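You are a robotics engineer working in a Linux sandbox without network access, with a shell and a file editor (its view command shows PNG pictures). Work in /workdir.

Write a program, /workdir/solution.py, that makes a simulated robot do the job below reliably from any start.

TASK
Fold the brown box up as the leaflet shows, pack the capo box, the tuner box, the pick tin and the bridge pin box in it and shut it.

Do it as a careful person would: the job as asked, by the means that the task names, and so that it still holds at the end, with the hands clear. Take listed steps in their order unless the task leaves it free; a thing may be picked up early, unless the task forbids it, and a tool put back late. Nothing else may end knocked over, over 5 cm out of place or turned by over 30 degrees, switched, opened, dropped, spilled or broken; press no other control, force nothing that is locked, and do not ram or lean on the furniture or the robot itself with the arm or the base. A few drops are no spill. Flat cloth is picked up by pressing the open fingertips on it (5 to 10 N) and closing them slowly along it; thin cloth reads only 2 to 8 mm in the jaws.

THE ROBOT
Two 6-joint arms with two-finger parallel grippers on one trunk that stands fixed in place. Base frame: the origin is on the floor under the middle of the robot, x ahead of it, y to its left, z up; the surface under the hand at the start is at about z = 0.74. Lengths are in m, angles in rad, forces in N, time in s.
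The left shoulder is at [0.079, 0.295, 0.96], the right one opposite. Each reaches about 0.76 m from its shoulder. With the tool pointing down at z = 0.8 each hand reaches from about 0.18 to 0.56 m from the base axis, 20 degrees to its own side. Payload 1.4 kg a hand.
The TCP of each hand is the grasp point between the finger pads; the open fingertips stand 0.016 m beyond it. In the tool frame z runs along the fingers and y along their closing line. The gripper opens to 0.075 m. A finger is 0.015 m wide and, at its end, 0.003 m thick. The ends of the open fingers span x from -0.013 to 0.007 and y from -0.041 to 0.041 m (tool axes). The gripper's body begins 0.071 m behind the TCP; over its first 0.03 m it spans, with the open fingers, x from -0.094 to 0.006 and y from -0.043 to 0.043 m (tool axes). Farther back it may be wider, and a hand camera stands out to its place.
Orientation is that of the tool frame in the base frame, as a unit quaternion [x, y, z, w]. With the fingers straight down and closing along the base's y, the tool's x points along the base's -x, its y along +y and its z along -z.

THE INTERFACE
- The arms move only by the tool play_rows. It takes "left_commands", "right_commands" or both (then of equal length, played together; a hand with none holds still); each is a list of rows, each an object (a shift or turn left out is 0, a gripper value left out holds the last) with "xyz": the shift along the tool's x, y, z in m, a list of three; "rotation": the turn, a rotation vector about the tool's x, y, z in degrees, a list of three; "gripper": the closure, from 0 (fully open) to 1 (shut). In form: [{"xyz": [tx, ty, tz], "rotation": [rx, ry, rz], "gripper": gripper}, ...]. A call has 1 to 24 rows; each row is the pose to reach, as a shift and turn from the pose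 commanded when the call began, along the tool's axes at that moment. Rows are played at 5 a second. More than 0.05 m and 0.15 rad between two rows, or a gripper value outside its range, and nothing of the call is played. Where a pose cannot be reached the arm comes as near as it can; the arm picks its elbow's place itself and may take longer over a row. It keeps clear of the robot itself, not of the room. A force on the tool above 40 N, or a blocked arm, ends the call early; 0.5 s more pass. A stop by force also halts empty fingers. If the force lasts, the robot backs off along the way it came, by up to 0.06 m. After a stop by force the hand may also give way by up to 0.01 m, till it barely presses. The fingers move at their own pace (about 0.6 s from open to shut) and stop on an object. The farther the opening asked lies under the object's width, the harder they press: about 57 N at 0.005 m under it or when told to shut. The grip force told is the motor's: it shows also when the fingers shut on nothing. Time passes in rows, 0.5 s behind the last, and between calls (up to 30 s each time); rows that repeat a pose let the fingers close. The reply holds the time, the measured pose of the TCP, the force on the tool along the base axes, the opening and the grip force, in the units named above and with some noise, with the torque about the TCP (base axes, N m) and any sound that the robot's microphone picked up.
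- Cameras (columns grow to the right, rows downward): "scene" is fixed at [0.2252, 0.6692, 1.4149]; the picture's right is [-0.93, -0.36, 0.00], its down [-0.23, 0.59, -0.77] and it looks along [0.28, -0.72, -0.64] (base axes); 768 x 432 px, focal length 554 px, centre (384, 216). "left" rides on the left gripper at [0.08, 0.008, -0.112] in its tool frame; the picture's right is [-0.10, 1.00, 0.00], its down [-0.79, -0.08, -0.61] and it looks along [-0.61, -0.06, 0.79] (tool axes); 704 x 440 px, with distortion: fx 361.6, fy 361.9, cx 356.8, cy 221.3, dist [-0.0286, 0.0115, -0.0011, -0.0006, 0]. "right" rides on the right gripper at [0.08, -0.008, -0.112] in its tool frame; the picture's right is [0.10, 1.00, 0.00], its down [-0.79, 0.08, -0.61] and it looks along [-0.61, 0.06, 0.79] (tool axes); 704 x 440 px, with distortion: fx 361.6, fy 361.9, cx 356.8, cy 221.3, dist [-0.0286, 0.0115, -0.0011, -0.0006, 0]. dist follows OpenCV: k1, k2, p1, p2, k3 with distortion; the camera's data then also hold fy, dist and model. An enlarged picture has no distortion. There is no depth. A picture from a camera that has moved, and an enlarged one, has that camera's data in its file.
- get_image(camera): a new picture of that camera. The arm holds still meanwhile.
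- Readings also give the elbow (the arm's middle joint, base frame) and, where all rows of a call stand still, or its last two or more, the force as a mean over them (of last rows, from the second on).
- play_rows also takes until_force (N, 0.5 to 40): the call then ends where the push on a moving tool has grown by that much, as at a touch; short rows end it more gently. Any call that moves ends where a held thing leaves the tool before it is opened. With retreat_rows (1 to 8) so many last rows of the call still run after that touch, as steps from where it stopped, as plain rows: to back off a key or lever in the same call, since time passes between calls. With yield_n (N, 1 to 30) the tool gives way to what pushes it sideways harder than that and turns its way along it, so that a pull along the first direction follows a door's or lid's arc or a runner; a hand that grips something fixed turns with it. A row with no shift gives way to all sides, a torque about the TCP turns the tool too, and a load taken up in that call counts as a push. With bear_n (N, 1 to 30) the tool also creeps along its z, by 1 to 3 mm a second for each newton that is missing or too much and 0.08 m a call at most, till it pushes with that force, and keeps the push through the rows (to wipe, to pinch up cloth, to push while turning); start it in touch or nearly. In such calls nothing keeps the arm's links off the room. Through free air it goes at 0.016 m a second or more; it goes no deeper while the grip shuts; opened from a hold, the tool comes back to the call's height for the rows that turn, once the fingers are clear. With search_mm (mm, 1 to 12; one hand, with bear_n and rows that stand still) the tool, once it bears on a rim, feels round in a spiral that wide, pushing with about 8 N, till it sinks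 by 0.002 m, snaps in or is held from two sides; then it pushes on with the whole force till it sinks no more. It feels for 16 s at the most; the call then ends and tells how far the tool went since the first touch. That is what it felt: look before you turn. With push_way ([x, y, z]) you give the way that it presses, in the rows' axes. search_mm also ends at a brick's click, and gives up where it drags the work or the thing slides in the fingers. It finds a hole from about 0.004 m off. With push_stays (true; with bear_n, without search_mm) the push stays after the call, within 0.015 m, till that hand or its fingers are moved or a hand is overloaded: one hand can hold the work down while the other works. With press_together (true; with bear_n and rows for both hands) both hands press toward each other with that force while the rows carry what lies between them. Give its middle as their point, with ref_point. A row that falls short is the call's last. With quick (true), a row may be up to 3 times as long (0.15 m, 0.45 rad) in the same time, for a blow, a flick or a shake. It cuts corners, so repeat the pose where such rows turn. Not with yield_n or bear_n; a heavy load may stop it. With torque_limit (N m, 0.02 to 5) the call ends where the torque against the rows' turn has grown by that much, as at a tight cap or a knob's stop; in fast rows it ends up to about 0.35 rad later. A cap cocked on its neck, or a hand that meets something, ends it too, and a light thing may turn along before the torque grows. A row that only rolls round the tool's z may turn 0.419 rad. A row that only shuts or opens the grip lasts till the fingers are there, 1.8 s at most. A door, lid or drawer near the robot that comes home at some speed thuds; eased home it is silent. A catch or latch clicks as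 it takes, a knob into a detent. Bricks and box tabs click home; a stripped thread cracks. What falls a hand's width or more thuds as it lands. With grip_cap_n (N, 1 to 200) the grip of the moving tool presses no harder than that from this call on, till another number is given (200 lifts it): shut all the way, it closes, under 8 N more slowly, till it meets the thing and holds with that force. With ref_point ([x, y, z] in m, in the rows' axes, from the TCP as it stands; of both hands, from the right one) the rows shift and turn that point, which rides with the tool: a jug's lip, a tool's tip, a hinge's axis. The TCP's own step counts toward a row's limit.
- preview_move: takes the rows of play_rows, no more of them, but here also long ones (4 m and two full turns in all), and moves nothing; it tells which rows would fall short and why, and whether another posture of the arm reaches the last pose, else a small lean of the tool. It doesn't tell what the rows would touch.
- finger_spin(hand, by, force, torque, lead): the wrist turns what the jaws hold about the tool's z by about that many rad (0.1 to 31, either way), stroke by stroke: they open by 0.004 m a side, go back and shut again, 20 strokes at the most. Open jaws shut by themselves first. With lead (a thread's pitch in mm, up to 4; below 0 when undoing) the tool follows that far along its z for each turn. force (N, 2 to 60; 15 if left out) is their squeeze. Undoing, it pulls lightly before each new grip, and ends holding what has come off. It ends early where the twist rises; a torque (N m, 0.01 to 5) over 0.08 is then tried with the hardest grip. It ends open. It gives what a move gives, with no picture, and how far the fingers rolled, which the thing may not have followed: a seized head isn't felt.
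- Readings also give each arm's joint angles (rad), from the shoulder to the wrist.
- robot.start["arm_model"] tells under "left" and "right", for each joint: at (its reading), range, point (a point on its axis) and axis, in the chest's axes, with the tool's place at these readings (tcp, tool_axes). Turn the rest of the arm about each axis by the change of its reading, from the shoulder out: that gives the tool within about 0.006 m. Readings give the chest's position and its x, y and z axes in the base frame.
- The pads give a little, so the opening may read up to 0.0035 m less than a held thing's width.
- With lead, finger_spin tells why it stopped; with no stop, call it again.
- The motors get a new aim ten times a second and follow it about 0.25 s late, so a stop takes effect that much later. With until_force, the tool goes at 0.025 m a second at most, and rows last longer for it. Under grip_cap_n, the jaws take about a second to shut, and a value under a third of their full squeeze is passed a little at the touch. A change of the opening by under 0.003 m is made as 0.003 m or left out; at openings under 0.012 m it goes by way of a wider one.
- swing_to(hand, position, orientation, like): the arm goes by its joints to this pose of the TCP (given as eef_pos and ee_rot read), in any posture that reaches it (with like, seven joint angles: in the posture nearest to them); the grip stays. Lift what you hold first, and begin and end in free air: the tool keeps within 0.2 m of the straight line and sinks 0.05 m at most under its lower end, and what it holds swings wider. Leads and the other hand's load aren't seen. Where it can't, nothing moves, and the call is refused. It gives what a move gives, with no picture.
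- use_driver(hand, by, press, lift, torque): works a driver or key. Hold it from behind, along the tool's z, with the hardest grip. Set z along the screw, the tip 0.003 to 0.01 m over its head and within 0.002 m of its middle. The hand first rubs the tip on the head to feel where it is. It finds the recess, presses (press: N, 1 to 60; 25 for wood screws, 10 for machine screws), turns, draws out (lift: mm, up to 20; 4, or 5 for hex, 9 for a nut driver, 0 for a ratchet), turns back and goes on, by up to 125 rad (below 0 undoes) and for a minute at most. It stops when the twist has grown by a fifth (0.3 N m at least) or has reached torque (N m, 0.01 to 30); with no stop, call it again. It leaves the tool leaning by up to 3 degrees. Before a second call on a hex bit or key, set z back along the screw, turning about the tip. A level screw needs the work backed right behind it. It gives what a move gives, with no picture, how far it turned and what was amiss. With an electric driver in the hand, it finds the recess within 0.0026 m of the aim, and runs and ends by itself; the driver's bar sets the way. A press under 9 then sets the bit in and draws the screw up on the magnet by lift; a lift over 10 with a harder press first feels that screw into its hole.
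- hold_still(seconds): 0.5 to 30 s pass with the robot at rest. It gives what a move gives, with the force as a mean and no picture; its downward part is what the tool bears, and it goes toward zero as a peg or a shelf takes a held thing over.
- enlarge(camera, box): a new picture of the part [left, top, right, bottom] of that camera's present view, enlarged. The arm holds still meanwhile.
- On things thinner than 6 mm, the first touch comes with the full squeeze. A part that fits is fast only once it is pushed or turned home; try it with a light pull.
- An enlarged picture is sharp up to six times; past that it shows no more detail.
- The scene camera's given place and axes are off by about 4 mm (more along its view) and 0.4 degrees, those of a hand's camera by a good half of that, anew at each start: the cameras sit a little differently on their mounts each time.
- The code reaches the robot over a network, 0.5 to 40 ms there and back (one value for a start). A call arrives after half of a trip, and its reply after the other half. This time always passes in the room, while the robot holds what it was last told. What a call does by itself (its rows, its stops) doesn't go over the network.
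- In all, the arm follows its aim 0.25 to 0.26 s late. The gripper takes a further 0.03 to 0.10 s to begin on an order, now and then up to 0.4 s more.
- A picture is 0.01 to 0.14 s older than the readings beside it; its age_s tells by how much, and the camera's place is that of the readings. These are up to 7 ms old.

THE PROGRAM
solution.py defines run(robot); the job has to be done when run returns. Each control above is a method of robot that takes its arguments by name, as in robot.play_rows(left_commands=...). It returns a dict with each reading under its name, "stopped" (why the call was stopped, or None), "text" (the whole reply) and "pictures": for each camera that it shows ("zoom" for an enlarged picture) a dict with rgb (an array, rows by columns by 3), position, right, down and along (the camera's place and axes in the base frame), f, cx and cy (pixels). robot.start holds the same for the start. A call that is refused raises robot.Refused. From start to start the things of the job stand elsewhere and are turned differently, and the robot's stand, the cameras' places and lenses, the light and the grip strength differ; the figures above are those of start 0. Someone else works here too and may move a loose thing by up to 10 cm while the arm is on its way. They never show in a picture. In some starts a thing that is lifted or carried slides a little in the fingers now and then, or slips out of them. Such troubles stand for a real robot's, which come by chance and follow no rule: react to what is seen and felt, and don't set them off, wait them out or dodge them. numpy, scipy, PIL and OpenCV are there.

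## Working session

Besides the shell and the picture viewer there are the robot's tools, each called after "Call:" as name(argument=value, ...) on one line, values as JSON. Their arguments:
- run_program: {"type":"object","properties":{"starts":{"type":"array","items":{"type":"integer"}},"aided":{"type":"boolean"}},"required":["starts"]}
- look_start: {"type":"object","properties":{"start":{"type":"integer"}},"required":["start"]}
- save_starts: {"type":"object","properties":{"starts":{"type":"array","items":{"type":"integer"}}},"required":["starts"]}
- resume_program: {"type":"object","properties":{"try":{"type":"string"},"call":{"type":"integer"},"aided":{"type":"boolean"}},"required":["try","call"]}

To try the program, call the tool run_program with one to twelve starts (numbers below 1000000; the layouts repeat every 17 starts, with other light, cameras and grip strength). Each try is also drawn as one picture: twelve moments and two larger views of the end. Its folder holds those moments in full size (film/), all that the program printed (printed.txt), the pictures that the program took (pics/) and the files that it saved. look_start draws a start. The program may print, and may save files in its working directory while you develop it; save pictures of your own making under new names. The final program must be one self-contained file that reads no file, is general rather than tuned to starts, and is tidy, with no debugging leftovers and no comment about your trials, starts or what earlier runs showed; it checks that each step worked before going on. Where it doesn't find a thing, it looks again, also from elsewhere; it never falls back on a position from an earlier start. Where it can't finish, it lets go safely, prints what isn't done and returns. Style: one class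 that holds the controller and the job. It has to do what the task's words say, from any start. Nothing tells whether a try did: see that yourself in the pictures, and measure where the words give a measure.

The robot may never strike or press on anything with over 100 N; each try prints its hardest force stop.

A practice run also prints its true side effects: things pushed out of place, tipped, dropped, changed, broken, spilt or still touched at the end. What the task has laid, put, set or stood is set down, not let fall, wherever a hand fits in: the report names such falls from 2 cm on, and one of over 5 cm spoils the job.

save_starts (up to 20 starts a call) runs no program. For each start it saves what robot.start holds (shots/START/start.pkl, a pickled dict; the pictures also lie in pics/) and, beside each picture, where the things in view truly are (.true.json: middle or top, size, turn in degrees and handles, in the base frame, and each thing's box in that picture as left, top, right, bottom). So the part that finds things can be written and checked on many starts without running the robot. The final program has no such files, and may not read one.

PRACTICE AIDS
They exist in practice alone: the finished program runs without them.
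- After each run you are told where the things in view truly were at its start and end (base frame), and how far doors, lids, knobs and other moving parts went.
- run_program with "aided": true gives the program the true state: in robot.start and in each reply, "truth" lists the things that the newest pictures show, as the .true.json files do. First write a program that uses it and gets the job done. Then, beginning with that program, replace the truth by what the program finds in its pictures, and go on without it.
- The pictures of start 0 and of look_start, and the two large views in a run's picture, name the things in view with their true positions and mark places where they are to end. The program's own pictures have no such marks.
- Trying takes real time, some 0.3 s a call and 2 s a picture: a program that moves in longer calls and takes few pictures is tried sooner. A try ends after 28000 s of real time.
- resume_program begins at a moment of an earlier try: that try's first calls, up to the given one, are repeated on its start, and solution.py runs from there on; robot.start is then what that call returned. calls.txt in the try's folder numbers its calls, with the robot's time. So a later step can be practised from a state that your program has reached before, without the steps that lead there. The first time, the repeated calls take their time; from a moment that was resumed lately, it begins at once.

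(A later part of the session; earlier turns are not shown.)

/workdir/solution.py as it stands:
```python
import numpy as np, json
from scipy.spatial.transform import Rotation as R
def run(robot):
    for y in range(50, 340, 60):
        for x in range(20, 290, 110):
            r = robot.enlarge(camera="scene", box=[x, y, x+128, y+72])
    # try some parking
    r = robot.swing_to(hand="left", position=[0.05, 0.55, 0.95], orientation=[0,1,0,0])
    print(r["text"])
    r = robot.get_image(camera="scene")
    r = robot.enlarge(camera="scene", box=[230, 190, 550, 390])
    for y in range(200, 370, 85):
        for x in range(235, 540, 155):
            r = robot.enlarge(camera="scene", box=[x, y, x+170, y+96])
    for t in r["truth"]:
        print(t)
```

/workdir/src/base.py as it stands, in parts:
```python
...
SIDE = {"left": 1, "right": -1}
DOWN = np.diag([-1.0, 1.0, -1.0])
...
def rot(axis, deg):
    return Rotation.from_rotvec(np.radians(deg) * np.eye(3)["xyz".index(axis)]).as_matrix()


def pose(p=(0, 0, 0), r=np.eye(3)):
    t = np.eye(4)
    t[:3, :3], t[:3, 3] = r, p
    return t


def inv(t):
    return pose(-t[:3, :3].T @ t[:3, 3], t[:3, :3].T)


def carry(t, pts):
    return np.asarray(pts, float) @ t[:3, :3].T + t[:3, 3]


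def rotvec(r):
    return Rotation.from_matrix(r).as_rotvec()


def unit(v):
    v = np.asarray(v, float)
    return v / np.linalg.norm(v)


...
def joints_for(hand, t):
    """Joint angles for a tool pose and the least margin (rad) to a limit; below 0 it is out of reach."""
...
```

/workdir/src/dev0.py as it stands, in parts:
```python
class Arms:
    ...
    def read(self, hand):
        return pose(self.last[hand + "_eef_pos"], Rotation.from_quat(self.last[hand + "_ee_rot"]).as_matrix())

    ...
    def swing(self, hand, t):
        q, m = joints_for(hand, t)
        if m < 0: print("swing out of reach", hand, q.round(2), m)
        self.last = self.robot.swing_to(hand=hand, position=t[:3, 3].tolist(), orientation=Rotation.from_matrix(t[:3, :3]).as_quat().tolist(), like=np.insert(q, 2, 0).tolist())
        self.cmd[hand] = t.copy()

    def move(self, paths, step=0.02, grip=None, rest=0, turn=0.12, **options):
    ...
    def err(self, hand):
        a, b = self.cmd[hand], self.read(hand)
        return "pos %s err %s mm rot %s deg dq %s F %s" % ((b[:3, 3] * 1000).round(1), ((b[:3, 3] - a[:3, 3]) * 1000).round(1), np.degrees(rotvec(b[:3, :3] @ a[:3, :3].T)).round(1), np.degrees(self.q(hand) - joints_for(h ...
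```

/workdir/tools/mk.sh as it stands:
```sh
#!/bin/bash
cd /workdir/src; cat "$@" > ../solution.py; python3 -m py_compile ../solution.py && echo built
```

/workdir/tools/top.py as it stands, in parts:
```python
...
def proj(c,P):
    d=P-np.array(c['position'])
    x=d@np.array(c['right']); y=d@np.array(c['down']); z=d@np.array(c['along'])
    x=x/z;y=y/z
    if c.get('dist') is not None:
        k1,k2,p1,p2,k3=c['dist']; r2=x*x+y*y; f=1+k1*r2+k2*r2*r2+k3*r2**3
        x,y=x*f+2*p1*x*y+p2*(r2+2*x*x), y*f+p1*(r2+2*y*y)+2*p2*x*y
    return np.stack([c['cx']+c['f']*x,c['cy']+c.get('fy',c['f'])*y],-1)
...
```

```bash
cd /workdir && cat > src/exp1.py <<'EOF'

def run(robot):
    np.set_printoptions(suppress=True, linewidth=150)
    a = Arms(robot)
    c = robot.start["pictures"]["scene"]
    def px(p):
        d = p - c["position"]; z = d @ c["along"]
        return c["cx"] + c["f"] * (d @ c["right"]) / z, c["cy"] + c["f"] * (d @ c["down"]) / z
    print(robot.preview_move(left_commands=[{"xyz": [0, 0, 0.0]}])["text"])
    print(robot.preview_move(left_commands=[{"xyz": [-0.5, 0, 0.0]}])["text"])
    mid = np.array([0.42, 0.2, 1.05])
    los = unit(mid - c["position"])
    for name, axis in (("y", 1), ("x", 0), ("z", 2)):
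        best = None
        for sign in (1, -1):
            for spin in range(0, 360, 10):
                e = sign * los; f = unit(np.cross(e, (0, 0, 1))); g = np.cross(e, f)
                f, g = np.cos(np.radians(spin)) * f + np.sin(np.radians(spin)) * g, -np.sin(np.radians(spin)) * f + np.cos(np.radians(spin)) * g
                r = np.roll(np.column_stack([e, f, g]), axis, axis=1)
                if name == "z" and sign == 1: continue
                if name == "x" and sign == 1: continue
                t = pose(mid - r @ (-0.03, 0, -0.07), r)
                m = joints_for("left", t)[1]
                if best is None or m > best[0]: best = (m, t)
        print(name, best[0])
        if best[0] < 0: continue
        try:
            a.swing("left", best[1])
        except robot.Refused as e:
            print(e); continue
        for g in (0.0, 1.0):
            a.move({"left": best[1]}, grip={"left": g}, rest=5)
            print(a.err("left"), a.last["left_finger_gap"])
            x, y = px(mid)
            r = robot.enlarge(camera="scene", box=[int(x - 190), int(y - 107), int(x + 190), int(y + 107)])
            np.save("pose_%s_%d.npy" % (name, g), a.read("left"))
            x, y = px(carry(a.read("left"), (0, 0, -0.025)))
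            r = robot.enlarge(camera="scene", box=[int(x - 90), int(y - 50), int(x + 90), int(y + 50)])
    robot.get_image(camera="left")
EOF
tools/mk.sh base.py dev0.py exp1.py
```

```text
built
```

Call:
run_program(starts=[0])

```text
start 0: the program ran to its end; ended at 11 s after 17 calls; force stops 0; side effects: none; picture: runs/005_start0/film.png
truly, at the start (base frame, m): brown box middle [0.412, 0.05, 0.741], turned -84.0 degrees; capo box middle [0.492, 0.26, 0.749], turned -39.0 degrees; brown box inside top [0.414, 0.05, 0.743], turned -84.0 degrees; tuner box middle [0.325, -0.184, 0.749], turned -121.0 degrees; pick tin middle [0.646, 0.278, 0.748], turned -124.0 degrees; bridge pin box middle [0.654, -0.116, 0.748], turned 15.0 degrees; brown box left front ear middle [0.306, 0.148, 0.741], turned to -0.0 degrees (shut 90.0, open 0.0); brown box left side middle [0.4, 0.159, 0.741], turned to 0.0 degrees (shut 90.0, open 0.0); brown box left back ear middle [0.491, 0.169, 0.741], turned to 0.0 degrees (shut 90.0, open 0.0); brown box front wall middle [0.321, 0.04, 0.741], turned to -0.0 degrees (shut 90.0, open 0.0); patch lead middle [0.353, -0.4, 0.743]; power lead middle [0.353, -0.488, 0.743]; brown box wall top middle [0.295, 0.037, 0.741], turned to -0.0 degrees (shut 90.0, open 0.0); brown box inner wall middle [0.27, 0.034, 0.741], turned to 0.0 degrees (shut 90.0, open 0.0); power lead middle [0.353, -0.312, 0.743]; brown box back wall middle [0.503, 0.06, 0.741], turned to -0.0 degrees (shut 90.0, open 0.0)
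truly, at the end (base frame, m): brown box middle [0.412, 0.05, 0.741], turned -84.0 degrees; capo box middle [0.492, 0.26, 0.749], turned -39.0 degrees; brown box inside top [0.414, 0.05, 0.743], turned -84.0 degrees; tuner box middle [0.325, -0.184, 0.749], turned -121.0 degrees; pick tin middle [0.646, 0.278, 0.748], turned -124.0 degrees; bridge pin box middle [0.654, -0.116, 0.748], turned 15.0 degrees; patch lead middle [0.353, -0.4, 0.743]; power lead middle [0.353, -0.488, 0.743]; power lead middle [0.353, -0.312, 0.743]; brown box left back ear middle [0.491, 0.169, 0.741], turned to 0.0 degrees (shut 90.0, open 0.0); brown box left side middle [0.4, 0.159, 0.741], turned to 0.0 degrees (shut 90.0, open 0.0); patch plug middle [0.47, -0.421, 0.747], turned -90.0 degrees; power plug middle [0.46, -0.467, 0.746], turned -90.0 degrees; fret brush middle [0.542, 0.417, 0.76], turned -6.0 degrees; patch plug middle [0.47, -0.379, 0.747], turned -90.0 degrees; power plug middle [0.46, -0.509, 0.746], turned -90.0 degrees
truly, parts that move: brown box left front ear turns from 90 (shut) to 0 (open) degrees: -0 at the start, -0 to -0 on the way, -0 at the end; brown box left side turns from 90 (shut) to 0 (open) degrees: 0 at the start, 0 to 0 on the way, 0 at the end; brown box left back ear turns from 90 (shut) to 0 (open) degrees: 0 at the start, 0 to 0 on the way, 0 at the end; brown box front wall turns from 90 (shut) to 0 (open) degrees: -0 at the start, -0 to -0 on the way, -0 at the end; brown box wall top turns from 90 (shut) to 0 (open) degrees: -0 at the start, -0 to -0 on the way, -0 at the end; brown box inner wall turns from 90 (shut) to 0 (open) degrees: 0 at the start, 0 to 0 on the way, 0 at the end; brown box back wall turns from 90 (shut) to 0 (open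) degrees: -0 at the start, -0 to -0 on the way, -0 at the end; brown box left lid wing turns from 90 (shut) to 0 (open) degrees: 0 at the start, 0 to 0 on the way, 0 at the end
every row is in reach
left hand would fall short: row 1 (row 1: joint 4 at its end (1 is at the shoulder); short by 0.358 m and 0.0 rad; no clear posture reaches the last pose from here)
y 0.6000371902626229
pos [ 482.1  242.3 1021.2] err [ 4.2 -0.7 -4.4] mm rot [ 0.3  0.9 -0.3] deg dq [-0.3  1.1 -0.8  0.8 -0.6  0.2] F [1.9, 0.9, 0.1] 0.0749
pos [ 481.6  242.2 1021.7] err [ 3.7 -0.8 -3.9] mm rot [ 0.3  0.9 -0.3] deg dq [-0.3  0.9 -0.7  0.8 -0.4  0.2] F [3.2, -1.2, 0.1] 0.0
x 0.551306797748635
pos [ 447.7  269.6 1029.5] err [-2.4  2.3 -1.5] mm rot [-1.2  0.1  0.2] deg dq [-0.3 -0.8  0.8 -0.2 -1.   0.4] F [-2.9, 3.3, -1.8] 0.0749
pos [ 447.9  269.3 1029.3] err [-2.2  2.  -1.7] mm rot [-1.1  0.1  0.1] deg dq [-0.2 -0.7  0.8 -0.2 -1.   0.4] F [-2.3, 3.0, -1.2] 0.0
z -1.5550463947382709
```

```bash
cd /workdir && ls runs/005_start0 runs/005_start0/pics; ls *.npy; cat > tools/mont.py <<'EOF'
import cv2, sys, numpy as np
# mont.py out cols width files...
out, cols, w = sys.argv[1], int(sys.argv[2]), int(sys.argv[3])
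ims=[]
for f in sys.argv[4:]:
    im=cv2.imread(f); im=cv2.resize(im,(w,int(w*im.shape[0]/im.shape[1])),interpolation=cv2.INTER_AREA)
    cv2.putText(im,f.split('/')[-1][:-4],(4,14),0,0.45,(0,0,255),1); ims.append(im)
h=max(i.shape[0] for i in ims)
ims=[np.pad(i,((0,h-i.shape[0]),(0,0),(0,0))) for i in ims]
while len(ims)%cols: ims.append(ims[0]*0)
cv2.imwrite(out,np.vstack([np.hstack(ims[k:k+cols]) for k in range(0,len(ims),cols)]))
EOF
python3 tools/mont.py tmp/m.png 2 768 runs/005_start0/pics/0*zoom.png
python3 -c "
import cv2,numpy as np
im=cv2.imread('tmp/m.png'); cv2.imwrite('tmp/m.png',(255*(im/255.)**0.6).astype(np.uint8))"
```

```text
runs/005_start0:
calls.txt
film
film.png
pics
pose_x_0.npy
pose_x_1.npy
pose_y_0.npy
pose_y_1.npy
printed.txt
solution.py

runs/005_start0/pics:
000_left.json
000_left.png
000_right.json
000_right.png
000_scene.json
000_scene.png
005_zoom.json
005_zoom.png
006_zoom.json
006_zoom.png
009_zoom.json
009_zoom.png
010_zoom.json
010_zoom.png
013_zoom.json
013_zoom.png
014_zoom.json
014_zoom.png
017_zoom.json
017_zoom.png
018_zoom.json
018_zoom.png
019_left.json
019_left.pngls: cannot access '*.npy': No such file or directory
```

View /workdir/tmp/m.png

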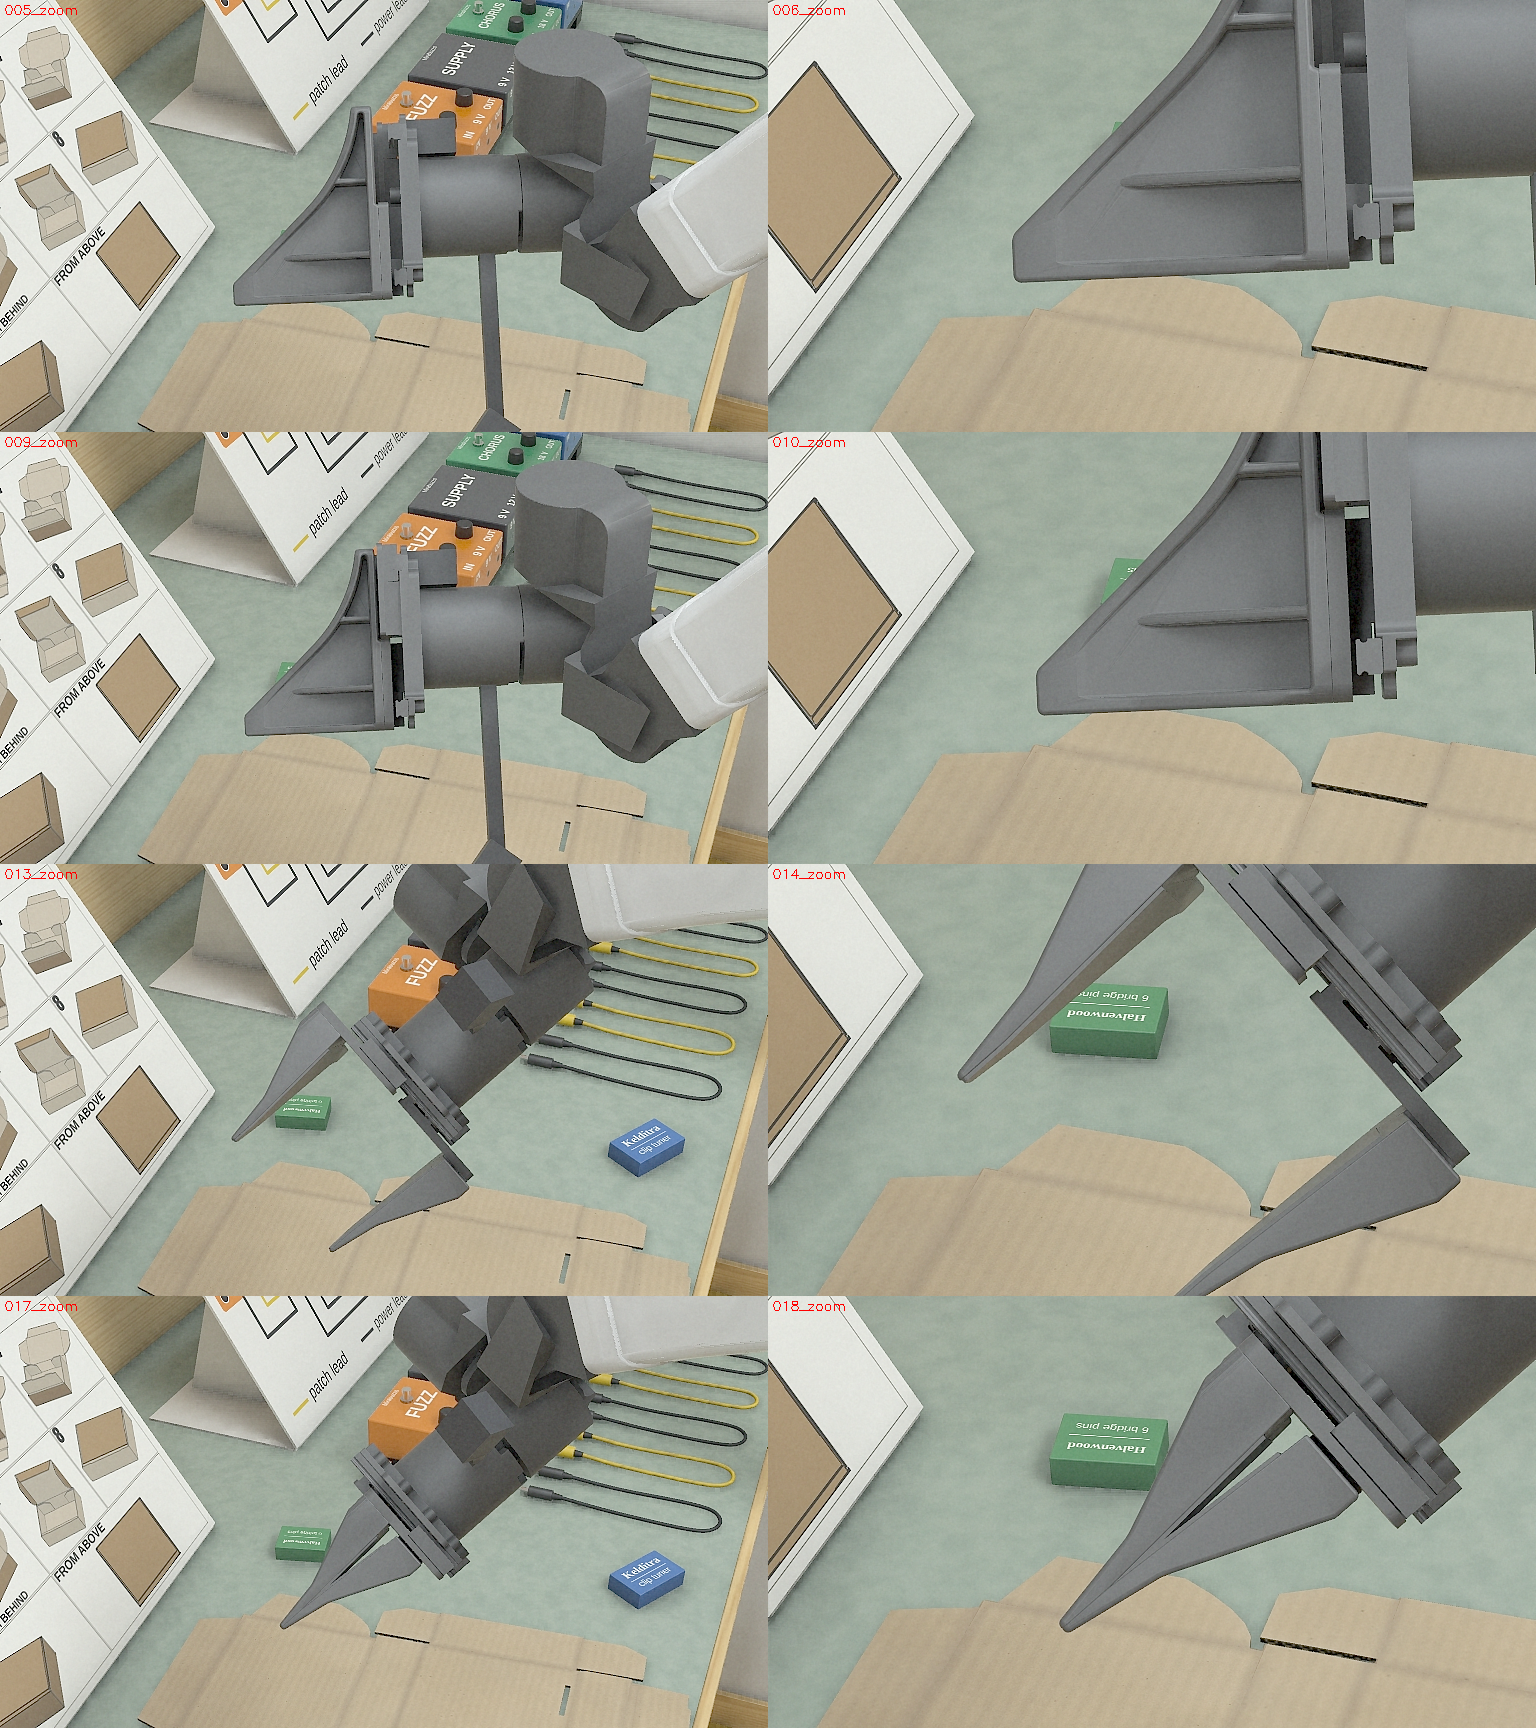

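```bash
cd /workdir && cat > tools/grip.py <<'EOF'
import sys; sys.path.insert(0,'/workdir/src'); sys.path.insert(0,'/workdir/tools')
from base import *
from top import proj
import json
d='runs/005_start0/'
outs=[]
for pic,pn,ax,off in (('009','y_1',0,0.0),('017','x_1',1,0.0)):
    c=json.load(open(d+'pics/%s_zoom.json'%pic)); im=cv2.imread(d+'pics/%s_zoom.png'%pic); T=np.load(d+'pose_%s.npy'%pn)
    s=0.0004
    A,Z=np.meshgrid(np.arange(-0.16,0.12,s) if ax==0 else np.arange(-0.1,0.1,s),np.arange(-0.29,0.04,s))
    P=np.zeros(A.shape+(3,)); P[...,ax]=A; P[...,2]=Z; P[...,1-ax]=off
    q=proj(c,carry(T,P)).astype(np.float32)
    w=cv2.remap(im,q[...,0]-.5,q[...,1]-.5,cv2.INTER_CUBIC); w=(255*(w/255.)**0.6).astype(np.uint8)
    for k in range(-280,200,20):
        x=int((k/1000-A[0,0])/s); y=int((k/1000-Z[0,0])/s)
        w[::6,x:x+1]=(0,0,255) if 0<=x<w.shape[1] else 0
        if 0<=y<w.shape[0]: w[y,::6]=(0,0,255)
        cv2.putText(w,str(k),(x-10,w.shape[0]-5),0,0.35,(255,0,0)); cv2.putText(w,str(k),(0,y),0,0.35,(255,0,0))
    outs.append(w)
cv2.imwrite('tmp/m.png',np.hstack(outs))
EOF
python3 tools/grip.py
```

```text
(no output)
```

View /workdir/tmp/m.png

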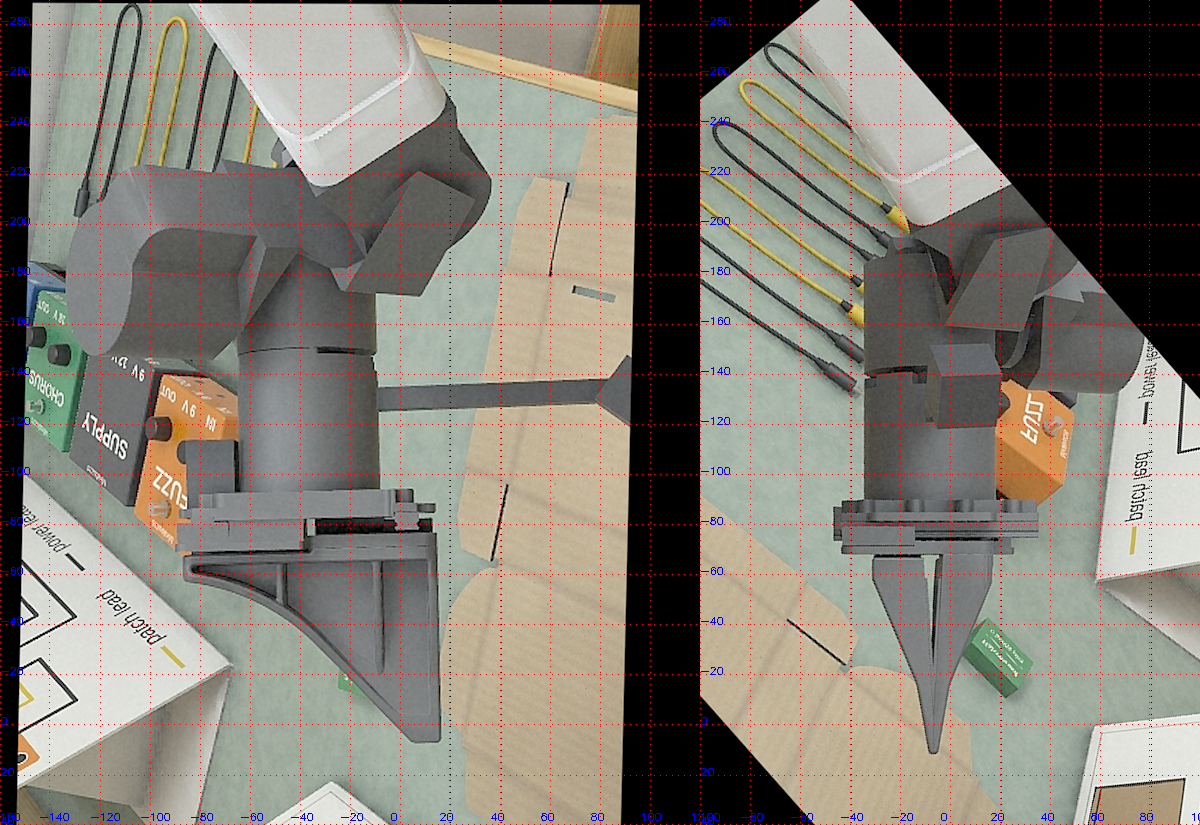

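```bash
cd /workdir && python3 - <<'EOF'
import json, numpy as np, collections
acc=collections.defaultdict(list)
for i in range(17):
    t=json.load(open(f'/workdir/shots/{i}/pics/000_scene.true.json'))['things']
    b=t[0]; 
    for x in t:
        if 'pivot' in x:
            a=np.radians(b['yaw']+90); c,s=np.cos(a),np.sin(a)
            f=lambda p:[1000*(c*(p[0]-b['centre'][0])+s*(p[1]-b['centre'][1])),1000*(-s*(p[0]-b['centre'][0])+c*(p[1]-b['centre'][1])),1000*p[2]]
            acc[x['name']].append(f(x['pivot'])+f(x['centre'])+[x['shut_open'][0]]+[c*x['axis'][0]+s*x['axis'][1],-s*x['axis'][0]+c*x['axis'][1]])
for k,v in acc.items(): print(k,len(v),np.mean(v,0).round(1))
EOF
cat > src/exp2.py <<'EOF'

def run(robot):
    import pickle
    np.set_printoptions(suppress=True, linewidth=150)
    a = Arms(robot)
    b = robot.start["truth"][0]
    B = pose((b["centre"][0], b["centre"][1], 0.74), rot("z", b["yaw"] + 90))
    rng = np.random.default_rng(1)
    data = []
    for h in SIDE:
        s = SIDE[h]
        a.swing(h, pose((0.05, 0.55 * s, 0.95), DOWN))
    for h in SIDE:
        s = SIDE[h]
        n = 0
        while n < 16:
            p = carry(B, (rng.uniform(-0.08, 0.15), s * rng.uniform(-0.05, 0.14), rng.uniform(0.06, 0.2)))
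            r = rot("z", -s * rng.uniform(-40, 110)) @ rot("y", -rng.uniform(-10, 45)) @ rot("x", rng.uniform(-30, 30)) @ DOWN
            t = pose(p, r)
            cam = carry(t, (0.08, 0, -0.112)); look = r @ unit((-0.4, 0, 0.9))
            hit = carry(inv(B), cam + look * (0.74 - cam[2]) / look[2])
            if joints_for(h, t)[1] < 0.1 or not (-0.1 < hit[0] < 0.2 and abs(hit[1]) < 0.08): continue
            try:
                a.swing(h, t)
            except robot.Refused as e:
                print(e); continue
            a.move({h: t}, grip={h: 0.0 if n % 4 else 1.0}, rest=3)
            r = robot.get_image(camera=h)
            print(h, n, a.err(h))
            data.append(dict(hand=h, cmd=t, read=a.read(h), q=a.q(h), pic=r["pictures"][h], B=B, force=a.last[h + "_force"], gap=a.last[h + "_finger_gap"]))
            n += 1
        a.swing(h, pose((0.05, 0.55 * s, 0.95), DOWN))
    pickle.dump(data, open("data.pkl", "wb"))
EOF
tools/mk.sh base.py dev0.py exp2.py
```

```text
brown box left front ear 14 [-65.7 109.6 741.  -94.3 108.9 741.   90.   -0.    1. ]
brown box left side 13 [ 0.000e+00  8.650e+01  7.410e+02 -1.000e-01  1.091e+02  7.410e+02
  9.000e+01  1.000e+00  0.000e+00]
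brown box left back ear 10 [ 65.7 109.7 741.   91.4 108.7 741.   90.   -0.   -1. ]
brown box front wall 16 [-6.91e+01 -1.00e-01  7.41e+02 -9.18e+01  0.00e+00  7.41e+02  9.00e+01
  0.00e+00  1.00e+00]
brown box wall top 14 [-1.141e+02 -2.000e-01  7.410e+02 -1.177e+02 -2.000e-01  7.410e+02
  9.000e+01 -0.000e+00  1.000e+00]
brown box inner wall 12 [-1.209e+02 -0.000e+00  7.410e+02 -1.432e+02 -3.000e-01  7.410e+02
  9.000e+01  0.000e+00  1.000e+00]
brown box back wall 7 [ 6.90e+01  1.00e-01  7.41e+02  9.18e+01  3.00e-01  7.41e+02  9.00e+01
  0.00e+00 -1.00e+00]
brown box right front ear 13 [ -65.7 -109.7  741.   -94.2 -109.   741.    90.     0.     1. ]
brown box left lid wing 3 [178.3  81.8 741.  180.9  98.8 741.   90.    1.    0. ]
brown box right side 12 [-0.000e+00 -8.650e+01  7.410e+02 -1.000e-01 -1.092e+02  7.410e+02
  9.000e+01 -1.000e+00  0.000e+00]
brown box right back ear 9 [  65.5 -109.5  741.    91.1 -108.9  741.    90.    -0.    -1. ]
brown box right lid wing 3 [178.4 -82.  741.  181.  -98.9 741.   90.   -1.    0. ]
built
```

Call:
run_program(starts=[0], aided=true)

```text
start 0: the program ran to its end; ended at 94 s after 100 calls; force stops 0; side effects: none; picture: runs/006_start0/film.png
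truly, at the start (base frame, m): brown box middle [0.412, 0.05, 0.741], turned -84.0 degrees; capo box middle [0.492, 0.26, 0.749], turned -39.0 degrees; brown box inside top [0.414, 0.05, 0.743], turned -84.0 degrees; tuner box middle [0.325, -0.184, 0.749], turned -121.0 degrees; pick tin middle [0.646, 0.278, 0.748], turned -124.0 degrees; bridge pin box middle [0.654, -0.116, 0.748], turned 15.0 degrees; brown box left front ear middle [0.306, 0.148, 0.741], turned to -0.0 degrees (shut 90.0, open 0.0); brown box left side middle [0.4, 0.159, 0.741], turned to 0.0 degrees (shut 90.0, open 0.0); brown box left back ear middle [0.491, 0.169, 0.741], turned to 0.0 degrees (shut 90.0, open 0.0); brown box front wall middle [0.321, 0.04, 0.741], turned to -0.0 degrees (shut 90.0, open 0.0); patch lead middle [0.353, -0.4, 0.743]; power lead middle [0.353, -0.488, 0.743]; brown box wall top middle [0.295, 0.037, 0.741], turned to -0.0 degrees (shut 90.0, open 0.0); brown box inner wall middle [0.27, 0.034, 0.741], turned to 0.0 degrees (shut 90.0, open 0.0); power lead middle [0.353, -0.312, 0.743]; brown box back wall middle [0.503, 0.06, 0.741], turned to -0.0 degrees (shut 90.0, open 0.0)
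truly, at the end (base frame, m): brown box middle [0.412, 0.05, 0.741], turned -84.0 degrees; capo box middle [0.492, 0.26, 0.749], turned -39.0 degrees; brown box inside top [0.414, 0.05, 0.743], turned -84.0 degrees; tuner box middle [0.325, -0.184, 0.749], turned -121.0 degrees; pick tin middle [0.646, 0.278, 0.748], turned -124.0 degrees; bridge pin box middle [0.654, -0.116, 0.748], turned 15.0 degrees; power lead middle [0.353, -0.488, 0.743]; patch lead middle [0.353, -0.4, 0.743]; power lead middle [0.353, -0.312, 0.743]
truly, parts that move: brown box left front ear turns from 90 (shut) to 0 (open) degrees: -0 at the start, -0 to -0 on the way, -0 at the end; brown box left side turns from 90 (shut) to 0 (open) degrees: 0 at the start, 0 to 0 on the way, 0 at the end; brown box left back ear turns from 90 (shut) to 0 (open) degrees: 0 at the start, 0 to 0 on the way, 0 at the end; brown box front wall turns from 90 (shut) to 0 (open) degrees: -0 at the start, -0 to -0 on the way, -0 at the end; brown box wall top turns from 90 (shut) to 0 (open) degrees: -0 at the start, -0 to -0 on the way, -0 at the end; brown box inner wall turns from 90 (shut) to 0 (open) degrees: 0 at the start, 0 to 0 on the way, 0 at the end; brown box back wall turns from 90 (shut) to 0 (open) degrees: -0 at the start, -0 to -0 on the way, -0 at the end; brown box right back ear turns from 90 (shut) to 0 (open) degrees: 0 at the start, 0 to 0 on the way, 0 at the end
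-0.4] deg dq [ 0.2 -1.   0.8 -0.5 -0.9 -0.3] F [-2.3, 2.8, -0.1]
left 14 pos [367.   93.  826.5] err [4.2 1.  6.3] mm rot [ 0.3 -1.   0.4] deg dq [-0.2 -0.7 -0.6  0.5  0.7  0.3] F [0.5, -0.6, 0.2]
left 15 pos [340.7  24.8 819.4] err [-4.  -1.3 -7.5] mm rot [ 0.7  1.6 -0.9] deg dq [ 0.2  1.3 -0.5  0.4 -1.  -0.5] F [1.8, -3.0, -0.4]
right 0 pos [357.5  27.4 818.4] err [-3.9  1.3  5.3] mm rot [0.4 0.5 0.6] deg dq [ 0.3 -1.   0.4  0.5 -0.7 -0.4] F [-2.9, -4.0, 0.4]
right 1 pos [384.6  18.1 859.4] err [-0.4 -0.1 -5.5] mm rot [ 0.1  1.2 -0.6] deg dq [-0.3  0.8 -0.5  0.5 -0.7  0.7] F [1.9, 1.3, -1.1]
right 2 pos [367.8  16.7 840.4] err [ 2.7 -4.8 -7.1] mm rot [-1.7  0.4 -0.4] deg dq [-0.3  1.4 -0.8  0.9  0.6 -0.4] F [2.9, 2.4, -0.4]
right 3 pos [496.8 -27.5 826.5] err [ 2.5 -4.1  3.6] mm rot [-0.5 -1.4 -0.3] deg dq [-0.2 -1.1  1.  -0.9  0.9 -0.4] F [-3.3, -1.0, 0.0]
right 4 pos [397.4  -4.1 869.3] err [-4.1  1.9 -8.7] mm rot [-0.1  1.2  0. ] deg dq [ 0.3  0.8  0.7 -0.6 -0.7  0.4] F [0.3, -0.5, -0.6]
right 5 pos [406.7 -11.3 907. ] err [ 5.9 -0.3 -5.8] mm rot [-0.6 -0.6 -0. ] deg dq [-0.2  1.1 -0.5 -0.7  0.8 -0.4] F [3.9, 1.7, 0.6]
right 6 pos [368.9  48.2 870.9] err [-8.2 -1.9  1.7] mm rot [ 0.   1.1 -0.1] deg dq [ 0.3 -1.   1.1  0.7 -0.8  0.5] F [-4.0, -2.8, -1.6]
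right 7 pos [390.8 -53.2 832.2] err [-0.6 -2.6 -6.7] mm rot [-1.2  1.  -0.6] deg dq [-0.   1.4 -0.8  0.8  0.6  0.4] F [1.6, 2.8, -0.9]
right 8 pos [373.6   5.9 855.4] err [-3.1  2.   2.7] mm rot [0.8 0.3 0.8] deg dq [ 0.2 -1.   0.6 -0.3 -0.8 -0.4] F [-2.2, -3.0, 0.3]
right 9 pos [375.3   8.9 865.7] err [ 2.6 -2.8  4.2] mm rot [ 0.1 -0.8 -0.8] deg dq [-0.3 -1.   0.7 -0.5  0.6  0.5] F [-3.6, -2.9, -0.7]
right 10 pos [378.2   7.8 856.5] err [-3.6  1.9  2.5] mm rot [0.9 0.5 0.9] deg dq [ 0.3 -1.1  1.3 -0.8 -0.9 -0.6] F [-2.9, -4.4, -1.0]
right 11 pos [449.4 -21.5 846.4] err [ 0.5 -3.5 -7.4] mm rot [-1.3  0.6 -0.7] deg dq [-0.2  1.3 -0.7  0.6  0.6  0.3] F [3.9, 2.8, 0.6]
right 12 pos [355.1  18.2 809.4] err [-3.7 -1.3 -9.8] mm rot [-1.2  1.7  0.9] deg dq [ 0.   1.5 -0.5  0.6 -0.9 -0.6] F [2.2, 2.1, -0.8]
right 13 pos [412.1 -87.3 829.3] err [-0.1 -3.6 -7.7] mm rot [-1.1  1.2 -0.7] deg dq [-0.3  1.3 -0.6  0.6  0.8  0.4] F [2.6, 0.3, -0.9]
right 14 pos [332.3  61.9 847.8] err [-2.8  1.2  4.3] mm rot [ 1.  -0.1  0.9] deg dq [ 0.2 -0.9  0.8 -0.3 -0.7 -0.6] F [-3.4, -3.4, -0.3]
right 15 pos [348.4  35.6 827.2] err [-4.2  1.3 -8.5] mm rot [-0.4  1.3 -0.1] deg dq [ 0.3  1.3 -0.4  0.4 -0.7  0.7] F [2.6, 3.6, -0.7]
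```

```bash
cd /workdir && cat > tools/flatfit.py <<'EOF'
import sys; sys.path.insert(0,'/workdir/src'); sys.path.insert(0,'/workdir/tools')
from base import *
from top import proj
from scipy.optimize import least_squares
from scipy.ndimage import map_coordinates
half=[(-162.3,0),(-162.3,29),(-165.2,31),(-165.2,63),(-162.3,64.5),(-162.3,79.7),(-121,82.6),None,(-123.3,88.7),(-123.3,118.2),(-103.5,128.1),(-65.7,128.1),(-65.7,130),(65.7,130),(65.7,128.1),(97.3,128.1),(117.1,118.2),(117.1,88.7),None,(119.7,81.8),(121.4,87.5),(126,94.1),(134.3,101.9),(145.7,109.7),(159.2,116.9),(219.2,116.9),(233,81.8),(240,81.8),(240,76.1),(276,63.8),(276,0)]
def samples():
    P=[];N=[]
    for s in (1,-1):
        segs=[(a,b) for a,b in zip(half[:-1],half[1:]) if a and b]
        segs+=[((-64.3,64.7),(-64.3,28.7)),((-59.8,28.7),(-59.8,64.7))]
        for a,b in segs:
            a=np.array(a,float);b=np.array(b,float);L=np.linalg.norm(b-a)
            if L<7: continue
            n=max(1,int(L/4)); d=(b-a)/L
            for k in range(n):
                p=a+d*(2+(L-4)*(k+.5)/n); P.append((p[0],s*p[1],2.8)); N.append((-d[1],s*d[0],0))
    return np.array(P)/1000,np.array(N)
P,N=samples()
def camT(c): 
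    u,_,v=np.linalg.svd(np.column_stack([c['right'],c['down'],c['along']])); return pose(c['position'],u@v)
def pr(c,T,X):
    return proj(dict(c,position=T[:3,3],right=T[:3,0],down=T[:3,1],along=T[:3,2]),X)
def nudge(T,x): return T@pose(x[:3],Rotation.from_rotvec(x[3:6]).as_matrix())
def fit(c,B,T=None,draw=None,P=P,N=N):
    im=c['rgb'].astype(np.float32); S=cv2.GaussianBlur(im[...,0]-im[...,2],(0,0),0.8); V=cv2.GaussianBlur(im.mean(2),(0,0),1)
    T=camT(c) if T is None else T
    X=carry(B,P); X2=carry(B,P+N*0.001)
    H,W=S.shape
    for it,rng in enumerate([45,35,25,15,8,5,3,3]):
        q=pr(c,T,X); n=pr(c,T,X2)-q
        tt=pr(c,T,carry(B,P+np.cross(N,(0,0,1))*0.001))-q; tt/=np.linalg.norm(tt,axis=1)[:,None]
        nn=np.stack([-tt[:,1],tt[:,0]],1); nn*=np.sign((nn*n).sum(1))[:,None]
        ks=np.arange(-rng-1,rng+1.01,.5)
        g=q[:,None]+ks[None,:,None]*nn[:,None]
        pf=map_coordinates(S,[g[...,1],g[...,0]],order=1,mode='nearest')
        gr=pf[:,:-4]-pf[:,4:]
        ks2=ks[2:-2]
        j=np.argmax(gr*np.exp(-.5*(ks2/rng)**2),1); i=np.arange(len(j)); jj=np.clip(j,1,len(ks2)-2)
        a,b,cc=gr[i,jj-1],gr[i,jj],gr[i,jj+1]
        off=ks2[jj]+.5*np.clip(.5*(a-cc)/np.minimum(a-2*b+cc,-1e-6),-1,1)
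        m=q+off[:,None]*nn
        o=m+nn*8
        ok=(b>12)&(m[:,0]>5)&(m[:,0]<W-5)&(m[:,1]>5)&(m[:,1]<H-5)&(map_coordinates(V,[o[:,1],o[:,0]],order=1,mode='nearest')>75)&(carry(inv(T),X)[:,2]>0.03)
        f=lambda x:np.r_[((pr(c,nudge(T,x),X[ok])-m[ok])*nn[ok]).sum(1),x[:3]*30*rng/5,x[3:]*5*rng/5]
        r=least_squares(f,np.zeros(6),loss='cauchy',f_scale=max(.5,rng/6),x_scale=[.001]*3+[.003]*3)
        T=nudge(T,r.x)
    res=r.fun[:-6]
    if draw:
        d=c['rgb'][...,::-1].copy()
        for p in pr(c,T,X): cv2.circle(d,tuple(np.round(p).astype(int)),1,(0,0,255),-1)
        for p in pr(c,camT(c),X)[::2]: cv2.circle(d,tuple(np.round(p).astype(int)),1,(255,0,0),-1)
        cv2.imwrite(draw,d)
    return T,ok,res,m,nn
if __name__=='__main__':
    import pickle
    np.set_printoptions(precision=1,suppress=True,linewidth=170)
    f=sys.argv[1]
    D=pickle.load(open(f,'rb'))
    for i,d in enumerate(D):
        c=d['pic']; T,ok,res,m,nn=fit(c,d['B'],draw='tmp/f%02d.png'%i)
        T0=camT(c); true=T@inv(T0)@d['read']
        d.update(T=T,ok=ok,m=m,nn=nn,res=res)
        print(d['hand'],ok.sum(),'%.2f %.2f'%(np.median(abs(res)),(abs(res)<1).mean()),'tcp',(true[:3,3]-d['read'][:3,3])*1000,'rot tool',np.degrees(rotvec(d['read'][:3,:3].T@true[:3,:3])),'q',np.degrees(d['q']))
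    pickle.dump(D,open(f[:-4]+'2.pkl','wb'))
EOF
python3 tools/flatfit.py runs/006_start0/data.pkl; python3 tools/mont.py tmp/m.png 3 600 tmp/f0[0-2].png tmp/f1[6-8].png
```

```text
left 143 0.11 0.96 tcp [ 1.7  0.8 -7.1] rot tool [-1.2  1.8  2.5] q [ 36.5  39.3  65.7  57.  104.4  -0.6]
left 252 0.17 0.98 tcp [ 5.   3.5 -2.7] rot tool [0.  2.5 2.3] q [ 38.3  12.8 112.9  43.3 104.1 -40.3]
left 164 0.15 0.99 tcp [ 2.8  2.5 -4.5] rot tool [0.6 2.1 1.9] q [ 37.4  25.3  88.9  66.9  91.8 -67.1]
left 136 0.38 0.68 tcp [  0.7  -3.3 -24.9] rot tool [-0.7 -1.1  0.1] q [ 27.7  15.  118.8  29.9  70.9 -39.6]Traceback (most recent call last):
  File "/workdir/tools/flatfit.py", line 61, in <module>
    c=d['pic']; T,ok,res,m,nn=fit(c,d['B'],draw='tmp/f%02d.png'%i)
                              ~~~^^^^^^^^^^^^^^^^^^^^^^^^^^^^^^^^^
  File "/workdir/tools/flatfit.py", line 51, in fit
    for p in pr(c,T,X): cv2.circle(d,tuple(np.round(p).astype(int)),1,(0,0,255),-1)
                        ~~~~~~~~~~^^^^^^^^^^^^^^^^^^^^^^^^^^^^^^^^^^^^^^^^^^^^^^^^^
cv2.error: OpenCV(4.12.0) :-1: error: (-5:Bad argument) in function 'circle'
> Overload resolution failed:
>  - Can't parse 'center'. Sequence item with index 1 has a wrong type
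>  - Can't parse 'center'. Sequence item with index 1 has a wrong type

[ WARN:0@0.034] global loadsave.cpp:275 findDecoder imread_('tmp/f1[6-8].png'): can't open/read file: check file path/integrity
Traceback (most recent call last):
  File "/workdir/tools/mont.py", line 6, in <module>
    im=cv2.imread(f); im=cv2.resize(im,(w,int(w*im.shape[0]/im.shape[1])),interpolation=cv2.INTER_AREA)
                                                ^^^^^^^^
AttributeError: 'NoneType' object has no attribute 'shape'
```

View /workdir/tmp/m.png

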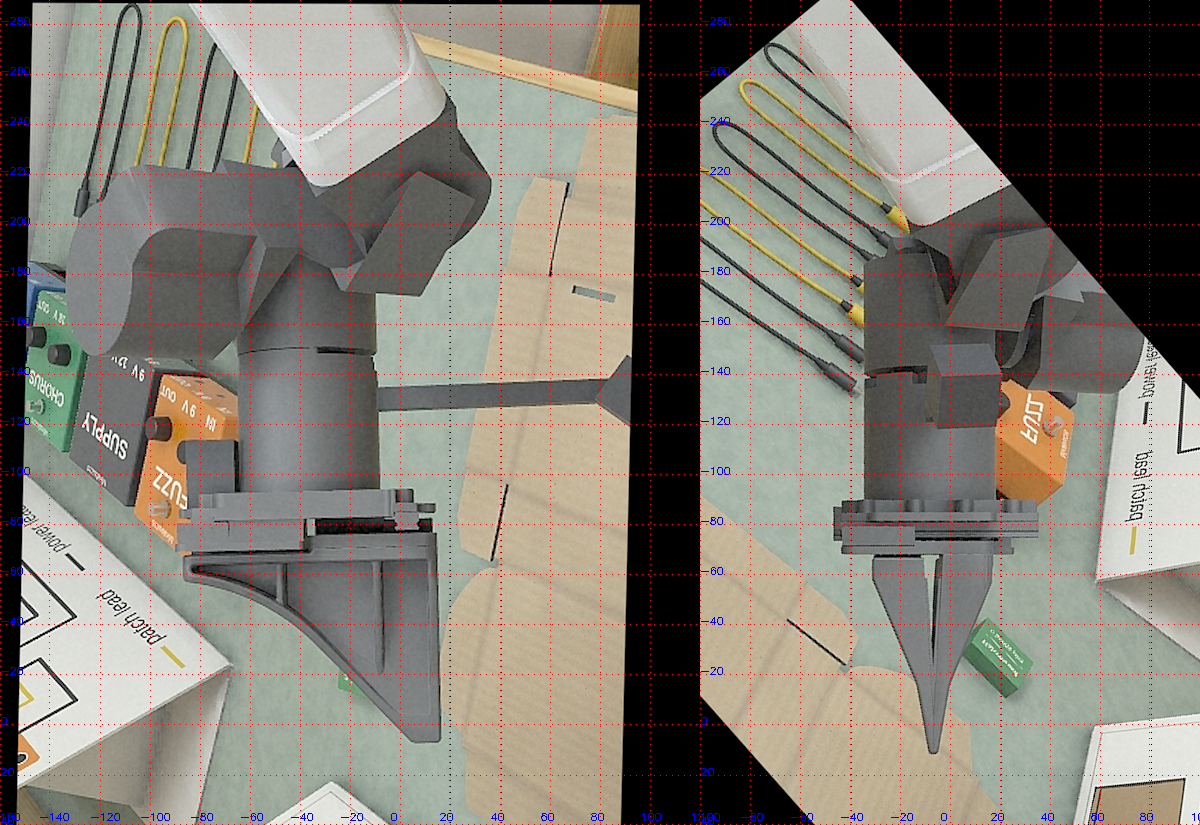

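```bash
cd /workdir && python3 - <<'EOF'
s=open('tools/flatfit.py').read()
s=s.replace("np.round(p).astype(int)","map(int,np.clip(np.round(p),-9,9999))")
s=s.replace("""    for i,d in enumerate(D):
        c=d['pic']; T,ok,res,m,nn=fit(c,d['B'],draw='tmp/f%02d.png'%i)""","""    first={}
    for i,d in enumerate(D):
        T,ok,res,m,nn=fit(d['pic'],d['B']); x=inv(camT(d['pic']))@T
        first.setdefault(d['hand'],[]).append(np.r_[x[:3,3],rotvec(x[:3,:3])])
    for i,d in enumerate(D):
        c=d['pic']; T,ok,res,m,nn=fit(c,d['B'],T=nudge(camT(c),np.median(first[d['hand']],0)),draw='tmp/f%02d.png'%i,ranges=[20,15,8,5,3,3])""")
s=s.replace("P=P,N=N):","P=P,N=N,ranges=[45,35,25,15,8,5,3,3]):").replace("enumerate([45,35,25,15,8,5,3,3])","enumerate(ranges)")
open('tools/flatfit.py','w').write(s)
EOF
python3 tools/flatfit.py runs/006_start0/data.pkl; python3 tools/mont.py tmp/m.png 3 600 tmp/f0[0-2].png tmp/f1[6-8].png
```

```text
left 143 0.11 0.96 tcp [ 1.7  0.8 -7.1] rot tool [-1.2  1.8  2.5] q [ 36.5  39.3  65.7  57.  104.4  -0.6]
left 252 0.17 0.98 tcp [ 5.   3.5 -2.7] rot tool [0.  2.5 2.3] q [ 38.3  12.8 112.9  43.3 104.1 -40.3]
left 164 0.15 0.99 tcp [ 2.8  2.5 -4.5] rot tool [0.6 2.1 1.9] q [ 37.4  25.3  88.9  66.9  91.8 -67.1]
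left 144 0.14 0.99 tcp [ 2.   1.8 -5.9] rot tool [0.1 3.  1.5] q [ 27.7  15.  118.8  29.9  70.9 -39.6]
left 138 0.18 0.95 tcp [ 2.4  2.3 -8.5] rot tool [-1.4  1.9  1.7] q [31.1 41.3 77.7 33.6 90.4  6.9]
left 166 0.18 0.95 tcp [ 2.1  0.1 -7.7] rot tool [-1.4  2.1  1.6] q [15.5 30.4 83.8 50.5 82.9  1.5]
left 198 0.14 0.91 tcp [ 1.1  3.9 -4.9] rot tool [-2.   0.5  2.3] q [41.7 38.  84.  53.5 97.3 34. ]
left 152 0.32 0.81 tcp [ -6.6  -1.9 -11.3] rot tool [-0.5  0.9  0.8] q [ 15.8  47.6  69.2  72.4  64.6 -64.7]
left 150 0.11 0.99 tcp [ 4.6  5.7 -5.4] rot tool [0.3 2.2 2.3] q [ 46.6  21.4 121.7  11.1 104.2 -40.6]
left 213 0.14 0.99 tcp [ 2.1  1.  -7. ] rot tool [-1.3  1.9  1.9] q [ 17.8   1.  121.9  30.7  85.2   3. ]
left 191 0.24 0.94 tcp [ 3.5  1.  -8.7] rot tool [-0.8  2.3  1.2] q [ 22.4  23.4 130.3 -14.3  70.2  -8.4]
left 200 0.17 0.93 tcp [ 3.1  3.8 -7.3] rot tool [-1.6  0.9  2.8] q [ 47.2  17.3 112.   23.3 110.3  25. ]
left 288 0.22 0.97 tcp [ 3.1  1.2 -5.5] rot tool [0.5 2.6 1.8] q [ 25.    2.9 126.4  32.9  80.4 -48.1]
left 234 0.15 0.94 tcp [ 4.4  3.8 -2.4] rot tool [-1.7  0.7  2.7] q [ 54.2  42.3  69.7  72.8 115.7   9.1]
left 95 0.24 0.82 tcp [ -4.7   0.8 -27. ] rot tool [-0.2 -3.6  1.6] q [ 29.5  44.5  80.2  64.5  70.4 -40.4]
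left 195 0.24 0.93 tcp [ 4.1  5.2 -3.1] rot tool [-1.6  0.8  3.1] q [ 54.8  38.3  93.9  41.9 119.2  15.2]
right 196 0.18 0.97 tcp [0.5 1.7 1. ] rot tool [ 2.1 -0.3 -2.7] q [ 52.6  51.3  68.1  56.8 103.6   2.1]
right 143 0.08 1.00 tcp [ 2.1 -0.8  2.9] rot tool [ 1.6  1.3 -2.4] q [ 54.   32.2  95.9  28.7 107.1 -39.6]
right 132 0.08 1.00 tcp [2.7 0.1 1.8] rot tool [ 1.9  1.5 -2.5] q [ 54.2  30.9 101.6  23.7 103.2 -37. ]
right 131 0.14 0.96 tcp [-1.4  1.  -4.8] rot tool [ 0.6 -1.9 -2.7] q [22.  46.5 81.8 29.1 71.8 63.5]
right 202 0.12 1.00 tcp [-1.1  1.2 -2.1] rot tool [ 2.1 -0.3 -2.8] q [39.3 40.3 74.6 52.3 85.8  4.4]
right 152 0.09 0.97 tcp [-0.7 -0.3 -4.6] rot tool [ 1.8 -1.4 -2.6] q [32.1 35.1 77.  52.5 77.3 32.7]
right 209 0.18 0.94 tcp [-0.4  0.6 -1.6] rot tool [ 2.  -0.4 -2.8] q [47.3 41.2 72.7 50.4 89.2  8.9]
right 204 0.13 0.97 tcp [2.4 1.2 1. ] rot tool [ 1.6  2.  -2.6] q [ 38.3  27.1 106.   28.6  81.6 -54.7]
right 182 0.18 0.99 tcp [-1.   2.1  2.1] rot tool [ 2.  -0.3 -2.8] q [ 54.2  35.2  90.7  36.3 117.1   0.2]
right 197 0.13 0.89 tcp [ 2.8 -1.1 -2.1] rot tool [ 2.5  0.3 -2.4] q [ 41.1  42.4  72.1  56.5  77.8 -13. ]
right 212 0.17 0.94 tcp [-0.3  3.1  1.7] rot tool [ 2.2 -0.3 -2.6] q [ 52.6  48.4  66.7  60.6 113.1  -0.4]
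right 173 0.14 0.99 tcp [2.3 0.5 0.6] rot tool [ 1.2  2.2 -2.3] q [ 38.1  40.9  79.7  45.1  83.5 -67.2]
right 189 0.13 0.97 tcp [-0.1  0.5  0.9] rot tool [ 2.  -0.6 -2.8] q [ 55.4  40.3  91.9  33.  115.1  11.8]
right 268 0.15 0.97 tcp [ 1.6 -0.2 -4.2] rot tool [ 1.7  1.6 -2.7] q [ 19.1  30.6 106.5  25.3  48.8 -46.3]
right 108 0.06 1.00 tcp [ 1.   0.  -4.5] rot tool [ 2.3 -0.3 -2.9] q [44.5 43.4 77.4 46.9 67.2  4.2]
right 171 0.13 0.98 tcp [0.6 2.3 1. ] rot tool [ 2.2  0.5 -2.7] q [ 58.4  40.8  87.3  37.6 111.  -14. ]
```

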